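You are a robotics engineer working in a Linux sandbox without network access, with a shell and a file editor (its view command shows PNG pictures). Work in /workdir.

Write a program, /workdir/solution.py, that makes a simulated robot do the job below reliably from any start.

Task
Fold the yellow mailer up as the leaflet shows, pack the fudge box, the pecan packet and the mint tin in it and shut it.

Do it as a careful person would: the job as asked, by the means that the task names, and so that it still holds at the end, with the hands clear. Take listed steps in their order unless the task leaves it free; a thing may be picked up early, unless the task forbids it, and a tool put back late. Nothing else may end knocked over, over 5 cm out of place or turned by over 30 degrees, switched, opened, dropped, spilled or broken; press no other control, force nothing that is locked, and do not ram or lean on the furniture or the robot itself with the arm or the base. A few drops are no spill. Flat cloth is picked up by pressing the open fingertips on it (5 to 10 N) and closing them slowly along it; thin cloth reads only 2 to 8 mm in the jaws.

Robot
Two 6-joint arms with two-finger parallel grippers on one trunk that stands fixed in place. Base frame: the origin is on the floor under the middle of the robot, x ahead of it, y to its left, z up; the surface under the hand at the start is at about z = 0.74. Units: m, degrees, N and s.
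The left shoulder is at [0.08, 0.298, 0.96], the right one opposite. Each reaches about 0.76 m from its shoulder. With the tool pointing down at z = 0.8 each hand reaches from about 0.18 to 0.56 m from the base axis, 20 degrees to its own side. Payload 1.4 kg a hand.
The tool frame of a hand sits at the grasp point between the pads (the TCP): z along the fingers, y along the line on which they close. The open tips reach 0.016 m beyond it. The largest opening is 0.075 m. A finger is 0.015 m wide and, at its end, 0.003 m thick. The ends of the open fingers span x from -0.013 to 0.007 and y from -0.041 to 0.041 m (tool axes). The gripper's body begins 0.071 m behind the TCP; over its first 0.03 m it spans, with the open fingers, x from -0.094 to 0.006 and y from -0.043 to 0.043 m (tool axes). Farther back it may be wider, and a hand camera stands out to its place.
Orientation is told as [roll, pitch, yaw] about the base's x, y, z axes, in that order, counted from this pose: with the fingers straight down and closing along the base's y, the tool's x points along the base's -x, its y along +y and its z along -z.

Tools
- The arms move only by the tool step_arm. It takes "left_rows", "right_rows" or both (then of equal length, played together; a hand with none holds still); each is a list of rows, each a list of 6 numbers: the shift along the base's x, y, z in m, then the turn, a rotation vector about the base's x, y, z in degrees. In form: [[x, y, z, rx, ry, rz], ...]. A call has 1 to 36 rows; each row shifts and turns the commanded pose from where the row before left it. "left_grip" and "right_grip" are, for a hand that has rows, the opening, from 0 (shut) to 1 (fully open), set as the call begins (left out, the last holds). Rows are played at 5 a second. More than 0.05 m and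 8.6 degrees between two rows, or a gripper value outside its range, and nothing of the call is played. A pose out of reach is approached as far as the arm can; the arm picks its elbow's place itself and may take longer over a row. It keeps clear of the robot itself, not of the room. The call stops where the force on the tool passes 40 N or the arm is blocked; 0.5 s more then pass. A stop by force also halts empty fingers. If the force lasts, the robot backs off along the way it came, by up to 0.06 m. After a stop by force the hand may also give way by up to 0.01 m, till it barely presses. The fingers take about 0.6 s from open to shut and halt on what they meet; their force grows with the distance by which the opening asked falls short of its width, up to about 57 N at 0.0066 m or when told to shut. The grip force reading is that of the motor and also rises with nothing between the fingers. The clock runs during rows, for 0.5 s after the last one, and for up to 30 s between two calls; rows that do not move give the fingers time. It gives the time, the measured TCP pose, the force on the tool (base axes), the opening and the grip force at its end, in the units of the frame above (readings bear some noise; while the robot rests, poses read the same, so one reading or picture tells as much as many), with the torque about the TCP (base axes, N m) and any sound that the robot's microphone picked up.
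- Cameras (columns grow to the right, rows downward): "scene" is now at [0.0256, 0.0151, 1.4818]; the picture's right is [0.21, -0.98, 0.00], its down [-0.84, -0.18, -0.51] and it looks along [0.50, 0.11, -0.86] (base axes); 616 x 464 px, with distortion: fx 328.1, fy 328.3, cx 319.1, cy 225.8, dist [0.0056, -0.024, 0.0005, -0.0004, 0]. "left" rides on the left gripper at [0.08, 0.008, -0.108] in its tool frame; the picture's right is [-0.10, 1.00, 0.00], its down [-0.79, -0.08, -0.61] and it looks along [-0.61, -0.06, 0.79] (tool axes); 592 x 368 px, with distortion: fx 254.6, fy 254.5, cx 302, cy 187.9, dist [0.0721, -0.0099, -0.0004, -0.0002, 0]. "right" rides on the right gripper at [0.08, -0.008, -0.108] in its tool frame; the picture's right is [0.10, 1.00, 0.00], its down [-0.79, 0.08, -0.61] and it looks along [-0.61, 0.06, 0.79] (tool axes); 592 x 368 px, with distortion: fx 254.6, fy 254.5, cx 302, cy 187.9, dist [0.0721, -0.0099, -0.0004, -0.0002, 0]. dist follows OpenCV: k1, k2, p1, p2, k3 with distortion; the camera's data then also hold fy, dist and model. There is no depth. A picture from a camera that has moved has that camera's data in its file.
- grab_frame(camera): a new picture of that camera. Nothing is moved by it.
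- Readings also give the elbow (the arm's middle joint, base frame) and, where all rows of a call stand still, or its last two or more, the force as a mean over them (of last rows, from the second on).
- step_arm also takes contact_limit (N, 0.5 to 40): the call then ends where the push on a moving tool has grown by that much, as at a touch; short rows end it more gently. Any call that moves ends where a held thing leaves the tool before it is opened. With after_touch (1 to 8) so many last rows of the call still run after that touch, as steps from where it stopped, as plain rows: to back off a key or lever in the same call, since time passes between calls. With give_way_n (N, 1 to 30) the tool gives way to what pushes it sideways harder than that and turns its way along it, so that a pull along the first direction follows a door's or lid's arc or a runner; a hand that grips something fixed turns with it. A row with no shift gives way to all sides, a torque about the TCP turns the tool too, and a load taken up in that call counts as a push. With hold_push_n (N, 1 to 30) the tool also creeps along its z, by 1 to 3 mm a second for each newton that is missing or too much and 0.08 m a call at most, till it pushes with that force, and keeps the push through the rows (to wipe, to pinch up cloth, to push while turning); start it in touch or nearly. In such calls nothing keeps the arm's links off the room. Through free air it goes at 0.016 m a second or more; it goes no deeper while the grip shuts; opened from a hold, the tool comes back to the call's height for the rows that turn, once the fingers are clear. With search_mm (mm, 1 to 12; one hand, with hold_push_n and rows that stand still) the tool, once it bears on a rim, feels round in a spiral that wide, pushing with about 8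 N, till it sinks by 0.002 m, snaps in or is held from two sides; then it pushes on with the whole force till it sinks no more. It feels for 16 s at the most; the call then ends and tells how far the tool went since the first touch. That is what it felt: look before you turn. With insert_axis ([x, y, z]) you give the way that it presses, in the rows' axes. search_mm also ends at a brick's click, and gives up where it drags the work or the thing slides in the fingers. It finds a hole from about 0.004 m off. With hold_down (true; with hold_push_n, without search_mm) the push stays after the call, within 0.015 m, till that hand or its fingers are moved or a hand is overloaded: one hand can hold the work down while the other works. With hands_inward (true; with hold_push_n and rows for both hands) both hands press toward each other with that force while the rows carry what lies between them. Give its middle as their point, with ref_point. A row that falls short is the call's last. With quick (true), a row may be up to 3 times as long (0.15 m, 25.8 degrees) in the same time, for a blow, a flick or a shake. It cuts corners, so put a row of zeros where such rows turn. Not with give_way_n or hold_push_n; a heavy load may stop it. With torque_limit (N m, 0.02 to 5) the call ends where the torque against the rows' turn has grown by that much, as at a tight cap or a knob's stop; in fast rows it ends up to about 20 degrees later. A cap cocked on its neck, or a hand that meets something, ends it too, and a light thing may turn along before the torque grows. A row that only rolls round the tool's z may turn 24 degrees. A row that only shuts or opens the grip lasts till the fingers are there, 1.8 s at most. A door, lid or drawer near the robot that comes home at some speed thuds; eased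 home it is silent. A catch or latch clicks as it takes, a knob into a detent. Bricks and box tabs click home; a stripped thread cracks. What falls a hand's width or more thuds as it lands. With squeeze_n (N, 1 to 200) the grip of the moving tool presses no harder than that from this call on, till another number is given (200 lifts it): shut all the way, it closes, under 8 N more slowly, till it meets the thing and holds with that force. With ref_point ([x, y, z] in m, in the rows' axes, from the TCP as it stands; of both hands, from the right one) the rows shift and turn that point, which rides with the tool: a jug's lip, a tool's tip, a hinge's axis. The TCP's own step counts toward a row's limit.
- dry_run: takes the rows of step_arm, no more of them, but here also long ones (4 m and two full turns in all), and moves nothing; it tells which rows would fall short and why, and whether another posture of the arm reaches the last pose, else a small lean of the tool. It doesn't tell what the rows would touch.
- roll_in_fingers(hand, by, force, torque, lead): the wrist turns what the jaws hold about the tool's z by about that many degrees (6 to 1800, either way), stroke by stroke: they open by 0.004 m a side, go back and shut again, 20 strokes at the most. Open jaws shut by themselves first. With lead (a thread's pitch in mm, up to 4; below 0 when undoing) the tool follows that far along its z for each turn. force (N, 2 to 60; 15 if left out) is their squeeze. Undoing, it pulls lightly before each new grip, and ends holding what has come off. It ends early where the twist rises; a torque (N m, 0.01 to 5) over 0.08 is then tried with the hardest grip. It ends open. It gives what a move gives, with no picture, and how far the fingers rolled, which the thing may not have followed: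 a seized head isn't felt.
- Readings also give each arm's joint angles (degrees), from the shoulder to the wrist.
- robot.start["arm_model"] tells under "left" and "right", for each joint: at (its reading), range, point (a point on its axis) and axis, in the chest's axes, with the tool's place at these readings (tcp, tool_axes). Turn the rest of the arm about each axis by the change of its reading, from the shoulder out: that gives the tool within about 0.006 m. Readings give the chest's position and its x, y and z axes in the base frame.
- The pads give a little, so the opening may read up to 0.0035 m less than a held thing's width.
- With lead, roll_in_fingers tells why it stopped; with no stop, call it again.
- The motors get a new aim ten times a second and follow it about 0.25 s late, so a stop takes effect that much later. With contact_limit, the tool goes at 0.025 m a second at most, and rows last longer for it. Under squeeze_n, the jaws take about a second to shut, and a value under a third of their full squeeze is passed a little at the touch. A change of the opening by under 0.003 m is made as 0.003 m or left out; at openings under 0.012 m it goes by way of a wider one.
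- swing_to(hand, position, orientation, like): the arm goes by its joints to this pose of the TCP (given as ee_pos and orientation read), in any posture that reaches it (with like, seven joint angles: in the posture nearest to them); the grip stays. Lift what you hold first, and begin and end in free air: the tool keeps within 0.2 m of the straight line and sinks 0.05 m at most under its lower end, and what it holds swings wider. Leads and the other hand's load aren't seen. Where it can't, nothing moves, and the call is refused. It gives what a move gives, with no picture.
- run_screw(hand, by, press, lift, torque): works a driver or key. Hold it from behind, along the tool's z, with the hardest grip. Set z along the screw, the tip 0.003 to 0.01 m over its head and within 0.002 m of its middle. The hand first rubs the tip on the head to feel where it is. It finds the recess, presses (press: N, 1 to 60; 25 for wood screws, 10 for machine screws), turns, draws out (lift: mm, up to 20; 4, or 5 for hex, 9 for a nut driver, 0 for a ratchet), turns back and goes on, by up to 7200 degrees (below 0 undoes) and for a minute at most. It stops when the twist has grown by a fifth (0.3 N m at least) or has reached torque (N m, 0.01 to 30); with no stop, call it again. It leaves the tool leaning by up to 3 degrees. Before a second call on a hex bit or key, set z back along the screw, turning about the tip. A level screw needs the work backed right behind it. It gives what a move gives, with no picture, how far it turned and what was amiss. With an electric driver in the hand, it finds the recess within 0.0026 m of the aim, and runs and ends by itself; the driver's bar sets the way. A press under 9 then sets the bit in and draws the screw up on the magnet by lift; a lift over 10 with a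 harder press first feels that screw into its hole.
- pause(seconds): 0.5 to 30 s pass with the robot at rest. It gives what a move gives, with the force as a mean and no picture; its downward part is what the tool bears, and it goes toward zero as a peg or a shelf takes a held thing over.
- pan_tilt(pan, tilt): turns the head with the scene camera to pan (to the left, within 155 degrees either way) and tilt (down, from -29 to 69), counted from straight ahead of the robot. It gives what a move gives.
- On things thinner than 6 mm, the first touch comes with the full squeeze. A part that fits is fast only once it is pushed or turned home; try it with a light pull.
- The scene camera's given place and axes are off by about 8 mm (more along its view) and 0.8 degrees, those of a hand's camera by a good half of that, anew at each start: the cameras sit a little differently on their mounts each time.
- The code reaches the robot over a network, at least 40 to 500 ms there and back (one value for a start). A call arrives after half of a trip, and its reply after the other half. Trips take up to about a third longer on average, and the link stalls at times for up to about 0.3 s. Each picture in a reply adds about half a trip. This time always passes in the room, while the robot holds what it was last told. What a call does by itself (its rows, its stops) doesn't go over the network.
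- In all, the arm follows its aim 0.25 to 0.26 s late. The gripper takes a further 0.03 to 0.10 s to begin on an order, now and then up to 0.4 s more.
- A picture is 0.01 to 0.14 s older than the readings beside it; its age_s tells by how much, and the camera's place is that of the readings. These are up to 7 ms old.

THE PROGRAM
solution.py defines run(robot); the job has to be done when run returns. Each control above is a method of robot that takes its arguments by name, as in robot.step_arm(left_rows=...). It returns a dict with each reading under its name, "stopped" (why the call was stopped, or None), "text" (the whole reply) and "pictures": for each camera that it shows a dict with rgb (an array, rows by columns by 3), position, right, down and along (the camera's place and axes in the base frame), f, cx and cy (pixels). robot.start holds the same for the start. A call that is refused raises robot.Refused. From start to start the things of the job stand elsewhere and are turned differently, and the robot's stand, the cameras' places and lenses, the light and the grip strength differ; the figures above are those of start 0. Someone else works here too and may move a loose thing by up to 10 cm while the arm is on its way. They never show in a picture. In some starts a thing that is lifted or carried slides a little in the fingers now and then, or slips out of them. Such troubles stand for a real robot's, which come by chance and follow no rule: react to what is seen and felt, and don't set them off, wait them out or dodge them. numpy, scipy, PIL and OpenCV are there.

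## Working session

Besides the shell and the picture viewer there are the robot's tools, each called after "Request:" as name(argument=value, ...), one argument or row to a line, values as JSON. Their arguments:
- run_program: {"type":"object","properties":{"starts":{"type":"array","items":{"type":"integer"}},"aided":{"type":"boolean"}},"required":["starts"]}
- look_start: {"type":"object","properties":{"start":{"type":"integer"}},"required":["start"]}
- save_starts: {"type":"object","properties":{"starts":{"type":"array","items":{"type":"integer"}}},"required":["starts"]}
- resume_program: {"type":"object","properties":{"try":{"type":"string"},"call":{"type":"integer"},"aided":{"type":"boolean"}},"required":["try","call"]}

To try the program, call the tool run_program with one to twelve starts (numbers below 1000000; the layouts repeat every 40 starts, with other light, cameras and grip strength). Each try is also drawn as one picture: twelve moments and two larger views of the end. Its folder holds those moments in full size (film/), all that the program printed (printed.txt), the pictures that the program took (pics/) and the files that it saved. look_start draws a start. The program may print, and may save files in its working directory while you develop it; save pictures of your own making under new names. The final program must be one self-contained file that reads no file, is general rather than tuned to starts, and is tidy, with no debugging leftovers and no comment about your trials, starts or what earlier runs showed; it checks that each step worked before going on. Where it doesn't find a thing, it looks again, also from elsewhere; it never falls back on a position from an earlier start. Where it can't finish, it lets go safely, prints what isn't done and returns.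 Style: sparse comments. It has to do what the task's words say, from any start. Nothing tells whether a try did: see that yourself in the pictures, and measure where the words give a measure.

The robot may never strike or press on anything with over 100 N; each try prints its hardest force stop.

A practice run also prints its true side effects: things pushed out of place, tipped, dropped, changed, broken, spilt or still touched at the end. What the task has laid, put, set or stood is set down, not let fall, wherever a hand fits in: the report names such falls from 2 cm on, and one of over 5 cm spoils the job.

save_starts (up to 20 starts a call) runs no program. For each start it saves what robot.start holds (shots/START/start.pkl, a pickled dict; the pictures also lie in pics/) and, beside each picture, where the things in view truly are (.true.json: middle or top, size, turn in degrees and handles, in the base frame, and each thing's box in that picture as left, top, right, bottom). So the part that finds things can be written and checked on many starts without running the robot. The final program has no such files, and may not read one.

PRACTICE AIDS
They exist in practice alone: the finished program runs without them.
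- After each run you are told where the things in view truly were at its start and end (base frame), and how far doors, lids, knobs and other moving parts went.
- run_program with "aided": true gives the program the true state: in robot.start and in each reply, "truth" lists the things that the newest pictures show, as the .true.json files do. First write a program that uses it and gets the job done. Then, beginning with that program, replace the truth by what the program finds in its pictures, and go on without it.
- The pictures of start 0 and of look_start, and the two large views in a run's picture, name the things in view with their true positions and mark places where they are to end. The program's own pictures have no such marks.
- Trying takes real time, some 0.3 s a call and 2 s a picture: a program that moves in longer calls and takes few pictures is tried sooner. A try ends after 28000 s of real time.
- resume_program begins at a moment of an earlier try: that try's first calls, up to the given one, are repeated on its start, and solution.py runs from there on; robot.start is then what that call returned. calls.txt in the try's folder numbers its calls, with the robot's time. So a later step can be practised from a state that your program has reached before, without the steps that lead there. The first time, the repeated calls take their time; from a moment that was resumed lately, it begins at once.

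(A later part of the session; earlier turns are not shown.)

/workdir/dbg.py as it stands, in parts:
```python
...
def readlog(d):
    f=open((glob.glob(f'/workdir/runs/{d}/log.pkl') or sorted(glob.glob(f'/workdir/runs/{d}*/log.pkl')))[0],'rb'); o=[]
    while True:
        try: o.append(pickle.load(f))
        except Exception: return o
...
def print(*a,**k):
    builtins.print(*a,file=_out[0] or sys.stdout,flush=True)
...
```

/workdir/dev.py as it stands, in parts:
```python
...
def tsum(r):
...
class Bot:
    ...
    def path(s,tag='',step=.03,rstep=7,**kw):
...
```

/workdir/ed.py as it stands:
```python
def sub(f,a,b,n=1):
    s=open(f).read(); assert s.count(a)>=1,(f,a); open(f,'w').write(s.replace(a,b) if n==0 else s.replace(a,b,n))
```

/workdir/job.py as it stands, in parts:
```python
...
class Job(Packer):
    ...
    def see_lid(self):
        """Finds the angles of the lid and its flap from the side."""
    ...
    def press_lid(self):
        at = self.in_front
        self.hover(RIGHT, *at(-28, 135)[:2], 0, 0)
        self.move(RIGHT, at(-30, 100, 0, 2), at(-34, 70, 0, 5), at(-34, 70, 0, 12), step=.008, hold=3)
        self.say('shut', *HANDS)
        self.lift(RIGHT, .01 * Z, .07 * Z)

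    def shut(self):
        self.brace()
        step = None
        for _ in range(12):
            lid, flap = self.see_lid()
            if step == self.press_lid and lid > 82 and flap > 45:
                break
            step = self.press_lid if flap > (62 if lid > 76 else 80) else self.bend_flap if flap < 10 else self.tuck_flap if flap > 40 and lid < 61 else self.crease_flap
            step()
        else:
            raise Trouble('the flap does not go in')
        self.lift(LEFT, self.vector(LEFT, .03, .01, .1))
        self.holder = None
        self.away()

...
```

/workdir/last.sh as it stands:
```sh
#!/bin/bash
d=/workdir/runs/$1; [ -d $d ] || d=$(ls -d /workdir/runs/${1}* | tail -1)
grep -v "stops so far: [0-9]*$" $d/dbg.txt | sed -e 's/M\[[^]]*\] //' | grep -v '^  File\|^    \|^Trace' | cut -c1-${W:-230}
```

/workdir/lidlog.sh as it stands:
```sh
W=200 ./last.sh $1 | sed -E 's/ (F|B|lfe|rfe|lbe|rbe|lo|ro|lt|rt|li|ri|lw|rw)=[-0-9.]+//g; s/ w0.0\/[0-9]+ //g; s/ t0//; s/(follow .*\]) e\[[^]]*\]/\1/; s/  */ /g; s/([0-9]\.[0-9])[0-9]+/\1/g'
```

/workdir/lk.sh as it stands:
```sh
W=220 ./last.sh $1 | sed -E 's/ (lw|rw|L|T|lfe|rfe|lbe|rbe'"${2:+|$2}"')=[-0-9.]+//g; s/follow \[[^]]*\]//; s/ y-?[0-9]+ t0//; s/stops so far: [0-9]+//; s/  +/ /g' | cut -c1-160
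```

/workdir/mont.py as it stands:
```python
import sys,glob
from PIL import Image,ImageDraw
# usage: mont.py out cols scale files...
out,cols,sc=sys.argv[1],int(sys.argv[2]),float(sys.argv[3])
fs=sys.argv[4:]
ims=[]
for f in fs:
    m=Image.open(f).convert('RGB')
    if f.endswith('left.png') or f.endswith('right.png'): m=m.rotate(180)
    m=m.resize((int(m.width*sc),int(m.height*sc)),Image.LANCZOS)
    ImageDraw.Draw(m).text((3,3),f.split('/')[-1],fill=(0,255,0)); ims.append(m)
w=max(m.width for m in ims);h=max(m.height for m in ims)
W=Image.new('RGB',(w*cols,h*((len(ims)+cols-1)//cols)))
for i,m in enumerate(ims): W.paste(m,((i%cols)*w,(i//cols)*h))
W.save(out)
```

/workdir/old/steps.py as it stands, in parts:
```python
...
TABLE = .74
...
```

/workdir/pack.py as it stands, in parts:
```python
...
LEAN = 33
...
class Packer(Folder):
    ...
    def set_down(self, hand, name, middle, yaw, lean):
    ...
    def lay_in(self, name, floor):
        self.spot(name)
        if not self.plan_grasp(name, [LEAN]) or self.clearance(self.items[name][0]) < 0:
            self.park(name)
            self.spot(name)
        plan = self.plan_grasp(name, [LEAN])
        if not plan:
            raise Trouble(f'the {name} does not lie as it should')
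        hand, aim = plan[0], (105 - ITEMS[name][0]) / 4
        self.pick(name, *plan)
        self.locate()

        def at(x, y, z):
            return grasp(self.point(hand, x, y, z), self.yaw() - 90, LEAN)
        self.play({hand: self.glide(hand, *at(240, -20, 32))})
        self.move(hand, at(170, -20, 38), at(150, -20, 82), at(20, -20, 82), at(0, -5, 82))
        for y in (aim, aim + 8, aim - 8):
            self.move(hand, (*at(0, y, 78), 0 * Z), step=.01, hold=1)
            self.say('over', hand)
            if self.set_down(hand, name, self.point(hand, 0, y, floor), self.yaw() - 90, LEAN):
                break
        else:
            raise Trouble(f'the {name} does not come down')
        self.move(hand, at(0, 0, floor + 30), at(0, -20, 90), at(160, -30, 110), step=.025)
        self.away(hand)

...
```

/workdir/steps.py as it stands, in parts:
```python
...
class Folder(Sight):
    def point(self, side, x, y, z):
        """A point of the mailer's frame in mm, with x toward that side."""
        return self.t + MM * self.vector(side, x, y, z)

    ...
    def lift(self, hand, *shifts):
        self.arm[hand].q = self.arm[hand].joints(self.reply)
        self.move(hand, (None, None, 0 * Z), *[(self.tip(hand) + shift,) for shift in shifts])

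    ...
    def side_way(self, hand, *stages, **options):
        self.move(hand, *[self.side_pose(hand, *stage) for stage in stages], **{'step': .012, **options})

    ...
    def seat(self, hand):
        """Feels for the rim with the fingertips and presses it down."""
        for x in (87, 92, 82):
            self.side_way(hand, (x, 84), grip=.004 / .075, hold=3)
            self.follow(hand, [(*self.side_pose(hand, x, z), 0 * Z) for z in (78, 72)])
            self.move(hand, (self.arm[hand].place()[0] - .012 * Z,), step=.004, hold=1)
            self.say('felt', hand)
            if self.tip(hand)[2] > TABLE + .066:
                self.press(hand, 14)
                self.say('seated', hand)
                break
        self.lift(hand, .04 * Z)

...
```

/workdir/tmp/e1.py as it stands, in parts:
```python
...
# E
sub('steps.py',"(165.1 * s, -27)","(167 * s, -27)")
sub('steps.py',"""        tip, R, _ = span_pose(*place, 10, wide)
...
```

```bash
cd /workdir && ./lk.sh 108 | grep -v '^\[[0-9]*\] [lr]\['
```

```text
resumed ('106_start9', 253)
[254] see q0.96 err(-1.6,0.6,-0.6) moved 2/1 B~90 | F=88 B=92 lt=1 li=23 ro=90.4 rt=2 ri=3 
[257] stood l[-90 -20 92] e[0 -2 0] F[-1 -1 1] w0.0/15 | F=88 B=91 lo=89.4 lt=3 li=25 ro=90.4 rt=2 ri=3 
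[259] down l[-76 -17 58] e[-5 -5 -4] F[-1 -2 2] w43.7/0 | F=88 B=91 lo=90.0 lt=68.5 li=50 ro=90.4 rt=2 ri=3 
[260] narrow l[-83 -16 58] e[-5 -6 -4] F[2 0 2] w26.2/3 | F=88 B=91 lo=90.0 lt=77.2 li=56 ro=90.4 rt=2 ri=3 
[261] half l[-83 -15 46] e[-5 -4 -6] F[-1 -3 5] w25.8/1 | F=88 B=91 lo=90.2 lt=97.0 li=53 ro=90.4 rt=2 ri=3 
[262] low l[-84 -10 31] e[-3 -2 -12] F[-2 -6 10] w27.0/7 | F=88 B=91 lo=90.4 lt=98.5 li=61.1 ro=90.4 rt=2 ri=3 
[263] squeezed l[-90 -7 31] e[3 -5 -12] F[-7 -5 10] w11.0/31 | F=88 B=91 lo=90.4 lt=68.6 li=111.4 ro=90.4 rt=1 ri=3 
[264] eased l[-89 -7 29] e[0 -8 -2] F[1 1 1] w14.4/1 | F=88 B=91 lo=90.0 lt=69.4 li=106.5 ro=90.4 rt=1 ri=3 
[265] gripped l[-90 -7 29] e[1 -7 -2] F[-1 2 1] w9.5/11 | F=88 B=91 lo=90.4 lt=68.7 li=111.3 ro=90.4 rt=2 ri=3 
 <266> heard: click, click
[266] dragged l[-90 -12 11] e[1 -3 4] F[-1 0 12] w10.3/10 | F=88 B=91 lo=90.4 lt=82.4 li=98.0 ro=90.4 rt=1 ri=3 
[269] off l[-90 -22 90] e[0 0 -2] F[-1 0 -2] w22.8/0 | F=88 B=91 lo=89.6 lt=82.1 li=97.2 ro=90.4 rt=1 ri=3 
[273] felt l[-87 -21 73] e[1 -1 -12] F[-2 -4 13] w3.8/1 | F=88 B=91 lo=90.4 lt=82.1 li=97.2 ro=90.4 rt=1 ri=3 
[274] seated l[-87 -23 70] e[1 2 -8] F[-2 -3 25] w3.8/1 | F=88 B=91 lo=90.4 lt=88.4 li=92.0 ro=90.4 rt=1 ri=3 
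[277] see q0.96 err(-0.5,0.8,0.1) moved 2/-0 B~89 lo~88 | F=88 B=91 lt=87.2 ro=90.4 rt=1 ri=3 
[281] pinched l[-91 -25 45] e[1 3 3] F[-2 -2 4] w9.1/33 | F=88 B=91 lo=90.2 lt=87.3 li=93.1 ro=90.4 rt=1 ri=3 
[282] holds l[-91 -26 44] e[1 5 4] F[-2 0 11] w9.1/32 | F=88 B=91 lo=90.2 lt=87.3 li=93.1 ro=90.4 rt=1 ri=3 
[287] see q0.96 err(0.1,1.0,0.6) moved 1/0 ro~48 | F=88 B=91 lo=90.3 lt=87.4 li=93.1 rt=1 ri=16 
[290] stood r[92 -20 92] e[-2 -2 0] F[2 -1 0] w0.0/42 | F=88 B=91 lo=90.3 lt=87.4 li=93.0 ro=90.1 rt=4 ri=19 
[292] down r[78 -16 61] e[3 -6 -7] F[2 -2 3] w44.5/0 | F=88 B=91 lo=90.2 lt=87.4 li=93.0 ro=90.3 rt=65.5 ri=46 
[293] narrow r[84 -15 61] e[4 -7 -7] F[-1 1 2] w27.0/2 | F=88 B=91 lo=90.3 lt=87.4 li=93.0 ro=90.4 rt=76.7 ri=49 
[294] half r[85 -13 48] e[3 -6 -8] F[2 -2 3] w25.8/1 | F=88 B=91 lo=90.3 lt=87.4 li=93.0 ro=89.8 rt=98.4 ri=47 
[295] low r[86 -7 32] e[1 -5 -13] F[3 -4 8] w26.6/5 | F=88 B=91 lo=90.3 lt=87.4 li=93.0 ro=90.4 rt=98.5 ri=61.0 
[296] squeezed r[90 -3 32] e[-3 -9 -13] F[6 -4 8] w11.0/31 | F=88 B=91 lo=90.3 lt=87.4 li=93.0 ro=90.4 rt=73.3 ri=106.9 
[297] eased r[91 -16 24] e[-2 2 3] F[-1 1 0] w16.0/0 | F=88 B=91 lo=90.3 lt=87.4 li=93.0 ro=89.7 rt=78.1 ri=101.1 
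 <298> heard: click, click
[298] gripped r[92 -16 24] e[-3 2 3] F[-1 1 0] w9.9/10 | F=88 B=91 lo=90.4 lt=87.4 li=93.0 ro=90.4 rt=80.0 ri=100.3 
[299] dragged r[91 -19 15] e[-2 4 0] F[1 -1 16] w9.9/10 | F=88 B=91 lo=90.3 lt=87.4 li=93.0 ro=90.4 rt=80.5 ri=99.8 
[302] off r[91 -22 89] e[-1 0 -1] F[0 -1 -2] w22.8/0 | F=89 B=91 lo=90.3 lt=87.4 li=93.0 ro=89.6 rt=80.6 ri=98.7 
[306] felt r[86 -22 71] e[0 1 -10] F[2 -3 10] w3.4/1 | F=89 B=91 lo=90.3 lt=87.4 li=93.0 ro=90.4 rt=80.6 ri=98.7 
[307] seated r[87 -24 68] e[0 3 -8] F[2 -4 23] w3.4/0 | F=89 B=91 lo=90.3 lt=87.4 li=93.0 ro=90.4 rt=88.6 ri=91.2 
[310] see q0.96 err(-0.1,1.2,1.0) moved 4/1 ro~88 | F=89 B=90 lo=90.3 lt=87.4 li=93.0 rt=88.5 
[311] 570s END 06:00:44 06:02:47
```

Request:
resume_program(
  try="106_start2",
  call=349,
  aided=true,
)

```text
start 2: the program ran to its end; ended at 729 s after 60 calls; force stops 0; side effects: care box left side is still touched; care box left inner is still touched; picture: runs/109_start2/film.png
truly, at the start (base frame, m): yellow mailer middle [0.411, 0.076, 0.741], turned -160.0 degrees; fudge box middle [0.262, 0.341, 0.749], turned 42.0 degrees; yellow mailer inside top [0.412, 0.072, 0.743], turned -160.0 degrees; pecan packet middle [0.434, 0.341, 0.748], turned 17.0 degrees; mint tin middle [0.365, -0.325, 0.748], turned 91.0 degrees; yellow mailer right back ear middle [0.332, -0.042, 0.741], turned to 0.0 degrees (shut 90.0, open 0.0); yellow mailer right wall top middle [0.258, 0.022, 0.741], turned to 0.0 degrees (shut 90.0, open 0.0); yellow mailer right inner wall middle [0.225, 0.01, 0.741], turned to 0.0 degrees (shut 90.0, open 0.0); yellow mailer right lid wing middle [0.368, -0.121, 0.741], turned to 0.0 degrees (shut 90.0, open 0.0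); yellow mailer right outer wall middle [0.292, 0.034, 0.741], turned to -0.0 degrees (shut 90.0, open 0.0); yellow mailer right front ear middle [0.275, 0.118, 0.741], turned to -0.0 degrees (shut 90.0, open 0.0); yellow mailer front wall middle [0.382, 0.157, 0.741], turned to 0.0 degrees (shut 90.0, open 0.0); yellow mailer back wall middle [0.44, -0.006, 0.741], turned to -0.0 degrees (shut 90.0, open 0.0); yellow mailer lid middle [0.468, -0.086, 0.741], turned to -0.0 degrees (shut 90.0, open 0.0); yellow mailer tuck flap middle [0.495, -0.162, 0.741], turned to -0.0 degrees (shut 90.0, open 0.0); yellow mailer left front ear middle [0.489, 0.194, 0.741], turned to -0.0 degrees (shut 90.0, open 0.0)
truly, at the end (base frame, m): yellow mailer middle [0.432, 0.026, 0.741], turned -85.0 degrees; fudge box middle [0.262, 0.341, 0.749], turned 42.0 degrees; yellow mailer inside top [0.436, 0.026, 0.743], turned -85.0 degrees; pecan packet middle [0.443, 0.387, 0.748], turned -19.0 degrees; mint tin middle [0.379, -0.365, 0.748], turned 21.0 degrees; yellow mailer left front ear middle [0.394, 0.113, 0.773], turned to 89.9 degrees (shut 90.0, open 0.0); yellow mailer left wall top middle [0.425, 0.115, 0.807], turned to 79.8 degrees (shut 90.0, open 0.0); yellow mailer left inner wall middle [0.425, 0.112, 0.776], turned to 100.5 degrees (shut 90.0, open 0.0); yellow mailer left outer wall middle [0.424, 0.118, 0.774], turned to 90.3 degrees (shut 90.0, open 0.0); yellow mailer front wall middle [0.378, 0.021, 0.774], turned to 89.2 degrees (shut 90.0, open 0.0); yellow mailer back wall middle [0.486, 0.03, 0.774], turned to 90.0 degrees (shut 90.0, open 0.0); yellow mailer lid middle [0.486, 0.03, 0.859], turned to -0.2 degrees (shut 90.0, open 0.0); yellow mailer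 right inner wall middle [0.44, -0.06, 0.775], turned to 89.1 degrees (shut 90.0, open 0.0); yellow mailer right front ear middle [0.41, -0.067, 0.773], turned to 89.5 degrees (shut 90.0, open 0.0); yellow mailer right wall top middle [0.44, -0.064, 0.807], turned to 90.3 degrees (shut 90.0, open 0.0); yellow mailer right outer wall middle [0.441, -0.068, 0.774], turned to 89.6 degrees (shut 90.0, open 0.0)
truly, parts that move: yellow mailer right back ear turns from 90 (shut) to 0 (open) degrees: 0 at the start, -11.3 to 144.5 on the way, 89.8 at the end; yellow mailer right wall top turns from 90 (shut) to 0 (open) degrees: 0 at the start, -2.1 to 98.4 on the way, 90.3 at the end; yellow mailer right inner wall turns from 90 (shut) to 0 (open) degrees: 0 at the start, -0.1 to 108.4 on the way, 89.1 at the end; yellow mailer right lid wing turns from 90 (shut) to 0 (open) degrees: 0 at the start, 0 to 1.4 on the way, 0.9 at the end; yellow mailer right outer wall turns from 90 (shut) to 0 (open) degrees: -0 at the start, -0.8 to 90.4 on the way, 89.6 at the end; yellow mailer right front ear turns from 90 (shut) to 0 (open) degrees: -0 at the start, -7.5 to 148.9 on the way, 89.5 at the end; yellow mailer front wall turns from 90 (shut) to 0 (open) degrees: 0 at the start, -0.3 to 140.7 on the way, 89.2 at the end; yellow mailer back wall turns from 90 (shut) to 0 (open) degrees: -0 at the start, -0.1 to 139.9 on the way, 90 at the end
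DIGEST
[409] 729s END 06:14:54 06:16:27 | M[0.432, 0.026, 0.741] y-85 t0 F=89 B=90 lfe=90 rfe=90 lbe=90 lo=90.3 lt=79.8 li=100.5 ri=89.1
```

```bash
cd /workdir && ./lk.sh 109 'ro|F|B' | grep -v 'see\|stood'
```

```text
resumed ('106_start2', 349)
[355] down l[-78 -18 59] e[-3 -4 -5] F[-1 -1 3] w44.2/0 | lo=90.3 lt=58 li=59 rt=1 ri=3 
 <356> stopped in row 3 (left hand): the held thing left the tool; the commanded pose is now the measured one
[358] narrow l[-86 -17 60] e[-2 -5 -6] F[1 1 3] w24.2/3 | lo=90.4 lt=61.8 li=74.9 rt=1 ri=3 
[359] half l[-86 -15 45] e[-2 -3 -5] F[-1 -2 4] w24.6/1 | lo=90.3 lt=79.0 li=74.8 rt=1 ri=3 
[360] low l[-88 -11 29] e[1 -1 -10] F[-4 -6 8] w25.3/6 | lo=90.4 lt=88.1 li=75.1 rt=1 ri=3 
[361] squeezed l[-94 -10 29] e[7 -2 -10] F[-7 -6 8] w12.1/29 | lo=90.4 lt=71.5 li=108.6 rt=1 ri=3 
[362] eased l[-90 -9 27] e[1 -6 0] F[1 1 0] w16.3/2 | lo=90.3 lt=69.4 li=104.5 rt=1 ri=3 
[363] gripped l[-93 -9 27] e[4 -5 0] F[-1 2 0] w10.6/6 | lo=90.4 lt=68.7 li=111.2 rt=1 ri=3 
[364] dragged l[-93 -18 5] e[4 4 10] F[-1 0 12] w9.9/8 | lo=90.4 lt=81.1 li=99.3 rt=1 ri=3 
[367] off l[-88 -19 91] e[-2 -3 -3] F[0 1 -2] w23.1/0 | lo=89.6 lt=80.0 li=99.3 rt=1 ri=3 
[369] l[-89 -24 76] e[2 2 2] F[0 0 1] w4.0/0 | lo=89.6 lt=80.0 li=99.3 rt=1 ri=3 
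[370] l[-89 -23 73] e[4 2 1] F[-1 -2 2] w4.0/0 | lo=89.6 lt=80.0 li=99.3 rt=1 ri=3 
[371] felt l[-88 -23 72] e[3 3 -10] F[-1 -4 12] w4.2/1 | lo=90.4 lt=80.0 li=99.3 rt=1 ri=3 
[372] seated l[-88 -25 69] e[3 5 -7] F[-1 -4 24] w4.0/1 | lo=90.4 lt=80.0 li=99.2 rt=1 ri=3 
[379] pinched l[-93 -26 45] e[3 5 3] F[0 -1 4] w9.0/32 | lo=90.2 lt=79.9 li=100.5 ri=3 
[380] holds l[-93 -28 44] e[3 6 4] F[-1 -1 9] w9.0/32 | lo=90.2 lt=79.9 li=100.5 ri=3 
[390] down r[78 -17 59] e[3 -5 -5] F[2 -1 3] w44.0/0 | lo=90.2 lt=79.9 li=100.5 rt=63.9 ri=53 
[391] narrow r[85 -15 60] e[3 -7 -6] F[-1 1 2] w26.4/2 | lo=90.3 lt=79.9 li=100.5 rt=71.9 ri=60 
[392] half r[85 -14 47] e[3 -4 -7] F[2 -2 3] w26.2/1 | lo=90.3 lt=79.9 li=100.5 rt=91.3 ri=57 
 <393> stopped in row 4 (right hand): the held thing left the tool; the commanded pose is now the measured one
[395] low r[85 -8 30] e[2 -4 -11] F[2 -4 6] w26.6/4 | lo=90.3 lt=79.9 li=100.5 rt=98.4 ri=61.2 
[396] squeezed r[90 -5 31] e[-3 -7 -12] F[7 -3 7] w11.0/28 | lo=90.3 lt=79.9 li=100.5 rt=71.7 ri=108.4 
[397] eased r[91 -16 23] e[-2 2 4] F[-1 1 0] w16.1/0 | lo=90.3 lt=79.8 li=100.5 rt=79.6 ri=99.7 
[398] gripped r[91 -16 24] e[-2 2 3] F[-1 1 0] w9.7/22 | lo=90.4 lt=79.9 li=100.4 rt=80.2 ri=100.1 
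[400] off r[88 -23 88] e[2 1 0] F[0 -1 -1] w22.7/0 | lo=90.2 lt=79.8 li=100.5 rt=80.3 ri=98.9 
[402] r[86 -25 78] e[1 3 0] F[0 1 0] w3.3/0 | lo=90.3 lt=79.8 li=100.5 rt=80.4 ri=98.9 
[403] r[89 -23 73] e[-1 3 0] F[0 0 2] w3.3/0 | lo=90.3 lt=79.8 li=100.5 rt=80.4 ri=98.9 
[404] felt r[89 -23 71] e[-1 3 -10] F[0 -4 9] w3.3/0 | lo=90.3 lt=79.8 li=100.5 rt=80.4 ri=98.9 
[405] seated r[86 -26 66] e[2 6 -5] F[0 -3 23] w3.3/0 | lo=90.3 lt=79.8 li=100.5 rt=91.3 ri=89.1 
[409] 729s END 06:14:54 06:16:27
```

```bash
cd /workdir && python3 - <<'E'
from ed import sub
sub('steps.py',"self.side_way(hand, (x, 84), grip=.004 / .075, hold=3)","self.side_way(hand, (x, 84), grip=0, hold=3)")
sub('dbg.py',"ex=re.sub(r'stops so far: \\d+, the hardest at \\d+ N','',ex)","ex=re.sub(r'stops so far: \\d+(, the hardest at \\d+ N)?','',ex)")
E
sed -i 's/grep -v "stops so far: \[0-9\]\*\$"/grep -v "> stops so far: [0-9]*$"/' last.sh
./lidlog.sh 106_start8 | sed -n '/STEP shut/,$p' | grep -v follow | cut -c1-170; for s in 4 5 6 11 12 17 22 25; do ./lidlog.sh 106_start$s | sed -n '/STEP shut/,$p' | grep -E '\] shut|s lid' | sed -E 's/.*s lid ([0-9]+)[^ ]* ([0-9]+).*/see \1 \2/; s/.*shut.*r(\[[^]]*\]) e.*F(\[[^]]*\]).*(L=.*)/PRESS \1 \2 \3/' | tr '\n' ';'; ./lidlog.sh 106_start$s | grep looked | tail -1 | sed 's/.*|//'; done
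```

```text
[440] 802s STEP shut
[444] planted l[29 93 8] e[1 -6 -5] F[-1 -2 14] | y-90 L=63 T=1 
[450] 823s lid 65.3 0.6 [ 0.3 -2.5 0. ] -0.1 0.9
[450] looked | y-90 L=63 T=1 
[453] bent l[30 92 7] e[0 -2 -4] F[-1 3 17]r[-6 -78 45] e[-6 -1 2] F[5 -7 8] | y-90 L=86 T=49 
[459] 845s lid 64.4 20.9 [-0.6 0.4 0. ] -0.1 0.9
[459] looked | y-90 L=63 T=22 
[462] before r[-9 -108 94] e[-3 4 3] F[0 -2 1] | y-90 L=63 T=22 
[482] 880s lid 35.3 52.0 [-0.7 -0.1 0. ] 1.0 0.9
[482] looked | y-89 L=34 
[485] before r[21 -21 179] e[-3 0 -1] F[-1 0 2] w54.1/0 | y-89 L=34 T=54 
[507] 907s lid 80.7 88.1 [ 0.1 -0.7 0. ] 1.6 0.9
[507] looked | y-89 L=80 T=99 
[510] shut l[30 92 7] e[0 -2 -4] F[-1 2 15]r[-11 -27 77] e[-1 -7 -7] F[4 -2 15] | y-89 L=82 T=97 
[516] 928s lid 82.1 85.1 [-0.2 -0.7 0. ] 1.8 0.9
[516] looked | y-89 L=82 T=97 
[518] 936s END 04:58:53 05:16:26
see 61 2;see 64 19;see 36 51;see 77 90;PRESS [-4 -38 63] [6 -5 14] L=92 T=88 ;see 85 82; y-88 L=92 T=88 
[480] 887s lid 61.8 -0.3 [-1.5 -5.9 0. ] -0.2 0.9;see 64 16;see 36 49;see 59 105;PRESS [-3 -37 65] [4 -3 14] L=92 T=88 ;see 85 82; y-90 L=92 T=88 
see 65 1;see 64 20;see 35 51;see 72 95;PRESS [-6 -39 64] [5 -2 12] L=92 T=88 ;see 92 75; y-85 L=92 T=88 
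see 61 1;see 64 21;see 33 53;see 70 99;PRESS [-4 -38 65] [7 -5 16] L=92 T=88 ;see 84 87; y-88 L=92 T=88 
see 62 0;see 65 17;see 35 51;see 70 98;PRESS [-5 -39 65] [5 -4 14] L=92 T=88 ;see 91 76; y-88 L=92 T=88 
[500] 990s lid 62.8 -0.4 [ 3.2 -7.2 0. ] 0.7 0.9;see 66 17;see 36 55;see 77 89;PRESS [-4 -40 62] [4 -3 13] L=92 T=88 ;see 87 82; y-84 L=92 T=88 
see 60 1;see 64 15;see 37 50;see 83 82;PRESS [-3 -42 62] [4 -5 15] L=91 T=88 ;see 86 80; y-84 L=91 T=88 
see 61 0;see 64 17;see 36 50;see 70 99;PRESS [-4 -37 64] [5 -3 14] L=92 T=88 ;see 90 79; y-90 L=92 T=88 
```

```bash
cd /workdir && ./lidlog.sh 106_start8 | sed -n '/\[485\] before/,/\[510\]/p' | cut -c1-110; ./lk.sh 106_start8 | grep 'item\|set ' | tail -12 | cut -c1-110; grep -i 'at the end' runs/106_start8/*.txt | cut -c1-600; python3 mont.py tmp/m.png 2 1 runs/106_start8/film/11*.png $(ls runs/106_start8/pics/*right.png | tail -1)
```

```text
[485] before r[21 -21 179] e[-3 0 -1] F[-1 0 2] w54.1/0 | y-89 L=34 T=54 
[486] follow [-3 -1 -2] r[21 -22 172] F[1 0 2] w54.1/0 | y-89 L=34 T=54 
[487] follow [-2 1 1] r[20 -24 162] F[1 -1 2] w54.1/0 | y-89 L=37 T=60 
[488] follow [-1 -1 0] r[19 -23 157] F[1 -2 2] w54.1/0 | y-89 L=38 T=65 
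[489] follow [-1 0 2] r[19 -25 145] F[1 -1 2] w54.1/1 | y-89 L=41 T=73 
[490] follow [-1 0 0] r[19 -25 137] F[1 -2 2] w54.1/1 | y-89 L=43 T=79 
[491] follow [-1 0 1] r[19 -25 128] F[0 -2 3] w54.1/1 | y-89 L=46 T=86 
[492] follow [-1 0 1] r[19 -23 120] F[0 -2 2] w54.1/1 | y-89 L=49 T=92 
[493] follow [-1 1 5] r[19 -21 113] F[2 -5 0] w54.1/1 | y-89 L=52 T=98 
[494] follow [-1 4 3] r[19 -19 112] F[1 -4 1] w54.1/2 | y-89 L=52 T=100 
[495] follow [-1 5 4] r[19 -15 109] F[2 -6 1] w54.4/1 | y-89 L=52 T=107 
[496] follow [-1 1 -1] r[19 -11 103] F[1 -3 3] w54.1/2 | y-89 L=55 T=114 
[497] follow [-1 -1 0] r[19 -12 95] F[1 -4 2] w54.1/2 | y-89 L=60 T=117 
[498] follow [-1 -1 2] r[19 -14 89] F[1 -3 3] w54.1/1 | y-89 L=63 T=114 
[499] follow [-1 -2 2] r[19 -17 86] F[-1 -1 2] w54.4/2 | y-89 L=65 T=111 
[500] follow [-1 -3 1] r[19 -20 84] F[1 -2 5] w54.7/3 | y-89 L=68 T=106 
[501] follow [-1 -4 3] r[19 -23 79] F[1 0 1] w54.1/0 | y-89 L=78 T=100 
[507] 907s lid 80.7 88.1 [ 0.1 -0.7 0. ] 1.6 0.9
[507] looked | y-89 L=80 T=99 
[510] shut l[30 92 7] e[0 -2 -4] F[-1 2 15]r[-11 -27 77] e[-1 -7 -7] F[4 -2 15] | y-89 L=82 T=97 
[371] set l[-3 1 12] e[3 6 -1] F[-1 -1 6] w47.7/17 | F=89 B=90 lo=89.6 lt=79.9 li=99.4 ro=89.6 rt=93.6 ri=85.8
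[376] item fudge box 0.75 [ 0.444 -0.007] 0 err[ 1. -2.] 2 tilt 0
[377] item pecan packet -0.00 [ 0.426 -0.065] 0 err[ -91. -419.] 44 tilt 0
[378] item pecan packet 2.03 [0.517 0.357] 136 err[1. 2.] 0 tilt 0
[382] item pecan packet 2.32 [0.519 0.354] 136 err[ 3. -1.] 0 tilt 0
[393] set l[0 9 31] e[0 1 -3] F[-1 -2 9] w49.0/14 | F=89 B=90 lo=89.6 lt=79.9 li=99.4 ro=89.6 rt=93.6 ri=85.8 
[398] item pecan packet 1.90 [ 0.45 -0.011] 0 err[ 2. -1.] 2 tilt 0
[399] item mint tin -0.00 [ 0.426 -0.065] 0 err[105. 310.] -45 tilt 0
[400] item mint tin 1.91 [ 0.322 -0.374] 44 err[1. 1.] -1 tilt 0
[404] item mint tin 1.77 [ 0.317 -0.378] 226 err[-4. -3.] 1 tilt 0
[415] set r[-1 10 50] e[1 2 -5] F[1 0 5] w43.2/16 | F=89 B=90 lo=89.6 lt=79.9 li=99.4 ro=89.6 rt=93.6 ri=85.8 
[420] item mint tin 1.81 [0.46 0.001] 0 err[ 3. -0.] 1 tilt 0
```

View /workdir/tmp/m.png

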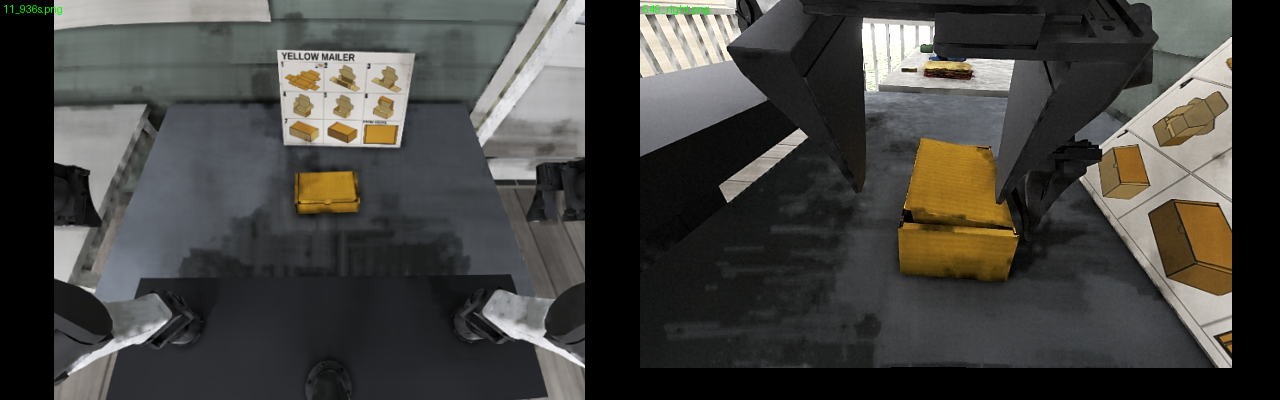

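```bash
cd /workdir && python3 - <<'E'
from ed import sub
sub('pack.py',"if self.set_down(hand, name, self.point(hand, 0, y, floor), self.yaw() - 90, LEAN):","if self.set_down(hand, name, self.point(hand, 0, 13, floor), self.yaw() - 90, LEAN):")
sub('job.py',"""        self.say('shut', *HANDS)
        self.lift(RIGHT, .01 * Z, .07 * Z)
""","""        self.say('shut', *HANDS)
        down = self.tip(RIGHT)[2] < TABLE + .071
        self.lift(RIGHT, .01 * Z, .07 * Z)
        return down
""")
sub('job.py',"""        step = None
        for _ in range(12):
            lid, flap = self.see_lid()
            if step == self.press_lid and lid > 82 and flap > 45:
                break
            step = self.press_lid if flap > (62 if lid > 76 else 80) else self.bend_flap if flap < 10 else self.tuck_flap if flap > 40 and lid < 61 else self.crease_flap
            step()
""","""        down = False
        for _ in range(12):
            lid, flap = self.see_lid()
            if down and lid > 80 and flap > 45:
                break
            step = self.press_lid if flap > (62 if lid > 76 else 80) else self.bend_flap if flap < 10 else self.tuck_flap if flap > 40 and lid < 61 else self.crease_flap
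            down = step()
""")
E
for s in 6 22 12; do echo == $s; W=250 ./last.sh 106_start$s | sed -E 's/stops so far: [0-9]+//' | grep -B1 -A2 -E 'force on|passed|TROUBLE' | sed -E 's/ (lw|rw|lfe|rfe|lbe|rbe|lo|ro|lt|rt|li|ri)=[-0-9.]+//g' | cut -c1-220 | head -14; done
```

```text
== 6
[155] pinched r[34 -66 41] e[3 -2 4] F[-1 0 3] w2.2/58  | y63 t0 F=71 
  <156>  stopped in row 12 (right hand): the force on the tool passed its limit at 40 N (the readings are from after the stop); the commanded pose is now the measured one
[156] 330s TROUBLE raise_wall stopped in row 12 (right hand): the force on the tool passed its limit at 40 N (the readings are from after the stop); the commanded pose is now the measured one lead>carry>move>play
[162] see q0.98 err(-0.1,0.6,0.6) moved 86/-4 rbe~51 | y59 t0 
[162] 341s STEP raise_wall back
--
[286] low r[235 -17 7] e[2 5 0] F[2 -1 2] w0.0/12  | y-86 t0 F=77 B=59 
  <287>  stopped in row 4 (right hand): the force on the tool changed by as much as was asked; the commanded pose now lies on the row's line, as far along as the tool got
[289] low r[235 -18 8] e[2 6 2] F[0 0 1] w0.0/13  | y-86 t0 F=77 B=59 
[290] under r[217 -17 8] e[0 5 2] F[2 1 0] w0.0/12  | y-86 t0 F=77 B=59 
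--
[423] grip l[-360 80 11] e[1 -1 0] F[0 -2 0] w0.0/0  | y-89 t0 F=89 B=89 
[423] 882s TROUBLE pack the pecan packet is not in the fingers lay_in>pick>check_load
[429] see q0.93 err(-1.3,-0.3,1.0) moved 0/-0  | y-89 t0 
== 22
[161] see q0.96 err(-0.6,-0.5,0.5) moved 9/4 rbe~16 B~66 | y-83 t0 F=70 
[161] 308s TROUBLE fold_ears the mailer has moved hold_front>take>near>approach
[163] see q0.97 err(-0.5,-0.4,0.4) moved 0/-0 rbe~17 B~66 | y-83 t0 F=70 
[163] 309s STEP fold_ears left
--
[433] 775s STEP shut
  <436>  stopped in row 8 (left hand): the force on the tool passed its limit at 40 N (the readings are from after the stop); the commanded pose is now the measured one
[436] 784s TROUBLE shut stopped in row 8 (left hand): the force on the tool passed its limit at 40 N (the readings are from after the stop); the commanded pose is now the measured one brace>move>play
[442] see q0.93 err(0.2,0.5,-0.2) moved 7/2  | y-88 t0 
[442] 793s STEP shut
--
  <503> right hand out of reach, approached as far as the arm can: row 2 (row 2: the arm would meet the other arm; short by 0.005 m and 1.0 degrees) 
[503] 890s TROUBLE shut a move fell short tuck_flap>lift>move>play
[513] see q0.95 err(2.0,-0.2,0.5) moved 6/4 L~49 T~35 | y-85 t0 
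== 12
[236] low l[-235 -19 6] e[-2 7 1] F[0 0 1] w0.3/0  | y-91 t0 F=78 B=58 
  <237>  stopped in row 5 (left hand): the force on the tool passed its limit at 40 N (the readings are from after the stop); the commanded pose is now the measured one
[239] low l[-236 -19 6] e[-1 7 4] F[-2 0 1] w0.3/0  | y-91 t0 F=78 B=58 
[240] under l[-218 -17 6] e[1 5 4] F[0 0 0] w0.3/0  | y-91 t0 F=78 B=58 
--
[288] low r[236 -17 5] e[1 5 2] F[0 1 1] w0.0/0  | y-90 t0 F=77 B=58 
  <289>  stopped in row 5 (right hand): the force on the tool passed its limit at 40 N (the readings are from after the stop); the commanded pose is now the measured one
[291] low r[236 -21 7] e[1 9 3] F[1 0 0] w0.0/0  | y-90 t0 F=77 B=58 
[292] under r[219 -18 7] e[-2 6 3] F[0 0 0] w0.0/0  | y-90 t0 F=77 B=58 
```

```bash
cd /workdir && W=200 ./last.sh 106_start6 | sed -n '/\[14[0-9]\]/,/\[162\]/p' | grep -v '^  <' | cut -c1-180 | head; python3 - <<'E'
import sys; sys.path.insert(0,'/workdir')
from dbg import *
L=[e for e in readlog('106_start6') if e['name']=='step_arm']
a=[e for e in L if e['n']==155][0]; b=[e for e in L if e['n']==156][0]
r=np.array(b['args']['right_rows']); print(len(r)); print(np.round(np.cumsum(r,0)[:16]*[1e3,1e3,1e3,1,1,1]).astype(int).tolist())
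for e in (a,b):
    x=e['d']['reply']; print(x['right_ee_pos'],x['right_orientation'],x['right_force'],x['right_joint angles'],x['right_elbow'],tsum(x)); 
print(b['d']['reply']['text'][-400:])
E
grep -h -o 'hardest at [0-9]* N' runs/106_*/calls.txt runs/106_*/printed.txt | sort | uniq -c; sed -n '156,158p' runs/106_start6/calls.txt | cut -c1-300
```

```text
[140] low r[-131 -90 21] e[0 1 -2] F[-1 1 1] w44.8/0  | y57 t0 lfe=17 
[141] scooped r[-106 -90 21] e[-1 1 -2] F[-1 3 2] w44.8/0  | y58 t0 lfe=18 rbe=51 
[142] pinched r[-97 -91 38] e[-10 2 -12] F[1 -2 1] w2.0/59  | y56 t0 lfe=52 rbe=51 
[144] top r[-112 -15 28] e[-7 -13 -4] F[-3 1 9] w2.0/59  | y100 t1 F=140 B=1 lfe=-5 rfe=-5 lbe=1 rbe=51 lw=1 
[145] back r[-118 -56 37] e[-1 -3 -2] F[0 -2 -1] w1.8/59  | y63 t2 F=81 rfe=-1 lbe=2 lo=2 lw=2 
[145] let go r[-118 -56 37] e[-1 -3 -2] F[0 -2 -1] w1.8/59  | y63 t2 F=81 rfe=-1 lbe=2 lo=2 lw=2 
[150] see q0.98 err(0.9,0.1,0.8) moved 19/-1 rbe~49 | y63 t0 F=73 lbe=1 
[150] 316s STEP raise_wall back
[150] 316s lead [17.    3.38] [ 0.36  0.05 36.71] right front -18 1
[152] see q0.98 err(1.1,0.0,0.8) moved 0/0 rbe~49 | y63 t0 F=73 rfe=-1 lbe=1 rbe=51 
34
[[2, 4, 19, -1, -6, 0], [-2, 6, 20, -3, -10, -1], [-7, 8, 21, -5, -14, -1], [-11, 21, 10, -6, -12, -1], [-14, 35, 10, -6, -12, -1], [-16, 48, 10, -6, -12, -1], [-18, 62, 10, -6, -12, -1], [-20, 76, 10, -6, -12, -1], [-23, 89, 10, -6, -12, -1], [-29, 86, 22, -5, -13, -6], [-39, 80, 22, -5, -12, -10], [-49, 75, 22, -5, -12, -15], [-54, 69, 22, -4, -11, -20], [-60, 64, 22, -4, -11, -25], [-66, 59, 22, -4, -11, -29], [-68, 54, 22, -4, -10, -34]]
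[0.4815, -0.0178, 0.7944] [21.0, -20.3, 55.3] [-0.4, -1.2, 3.0] [27.2, 66.3, 0.0, 46.0, 60.1, 62.0, -30.1] [0.2931, -0.18, 1.0659] M[0.406, -0.02, 0.741] y63 t0 F=71 rfe=-1 lbe=1 rbe=51 
[0.4528, 0.0711, 0.8057] [7.5, -22.3, 57.5] [-2.5, -2.0, -0.2] [40.5, 61.4, 0.0, 51.8, 47.5, 76.5, -16.1] [0.251, -0.136, 1.0861] M[0.392, 0.065, 0.746] y61 t2 F=83 rfe=-1 lbe=1 rbe=51 
61]
right joints allow a turn about the tool's z of: [140.0, -100.0]
chest position: [-0.0002, 0.0001, 0.96]
chest axes: [[1.0, 0.0, 0.0], [0.0, 1.0, 0.0], [0.0, 0.0, 1.0]]
head pan, tilt: [-0.1, 60.0]
stops so far: 1, the hardest at 40 N
stopped in row 12 (right hand): the force on the tool passed its limit at 40 N (the readings are from after the stop); the commanded pose is now the measured one
156 330.2 s step_arm
157 331.5 s step_arm
158 333.4 s step_arm
```

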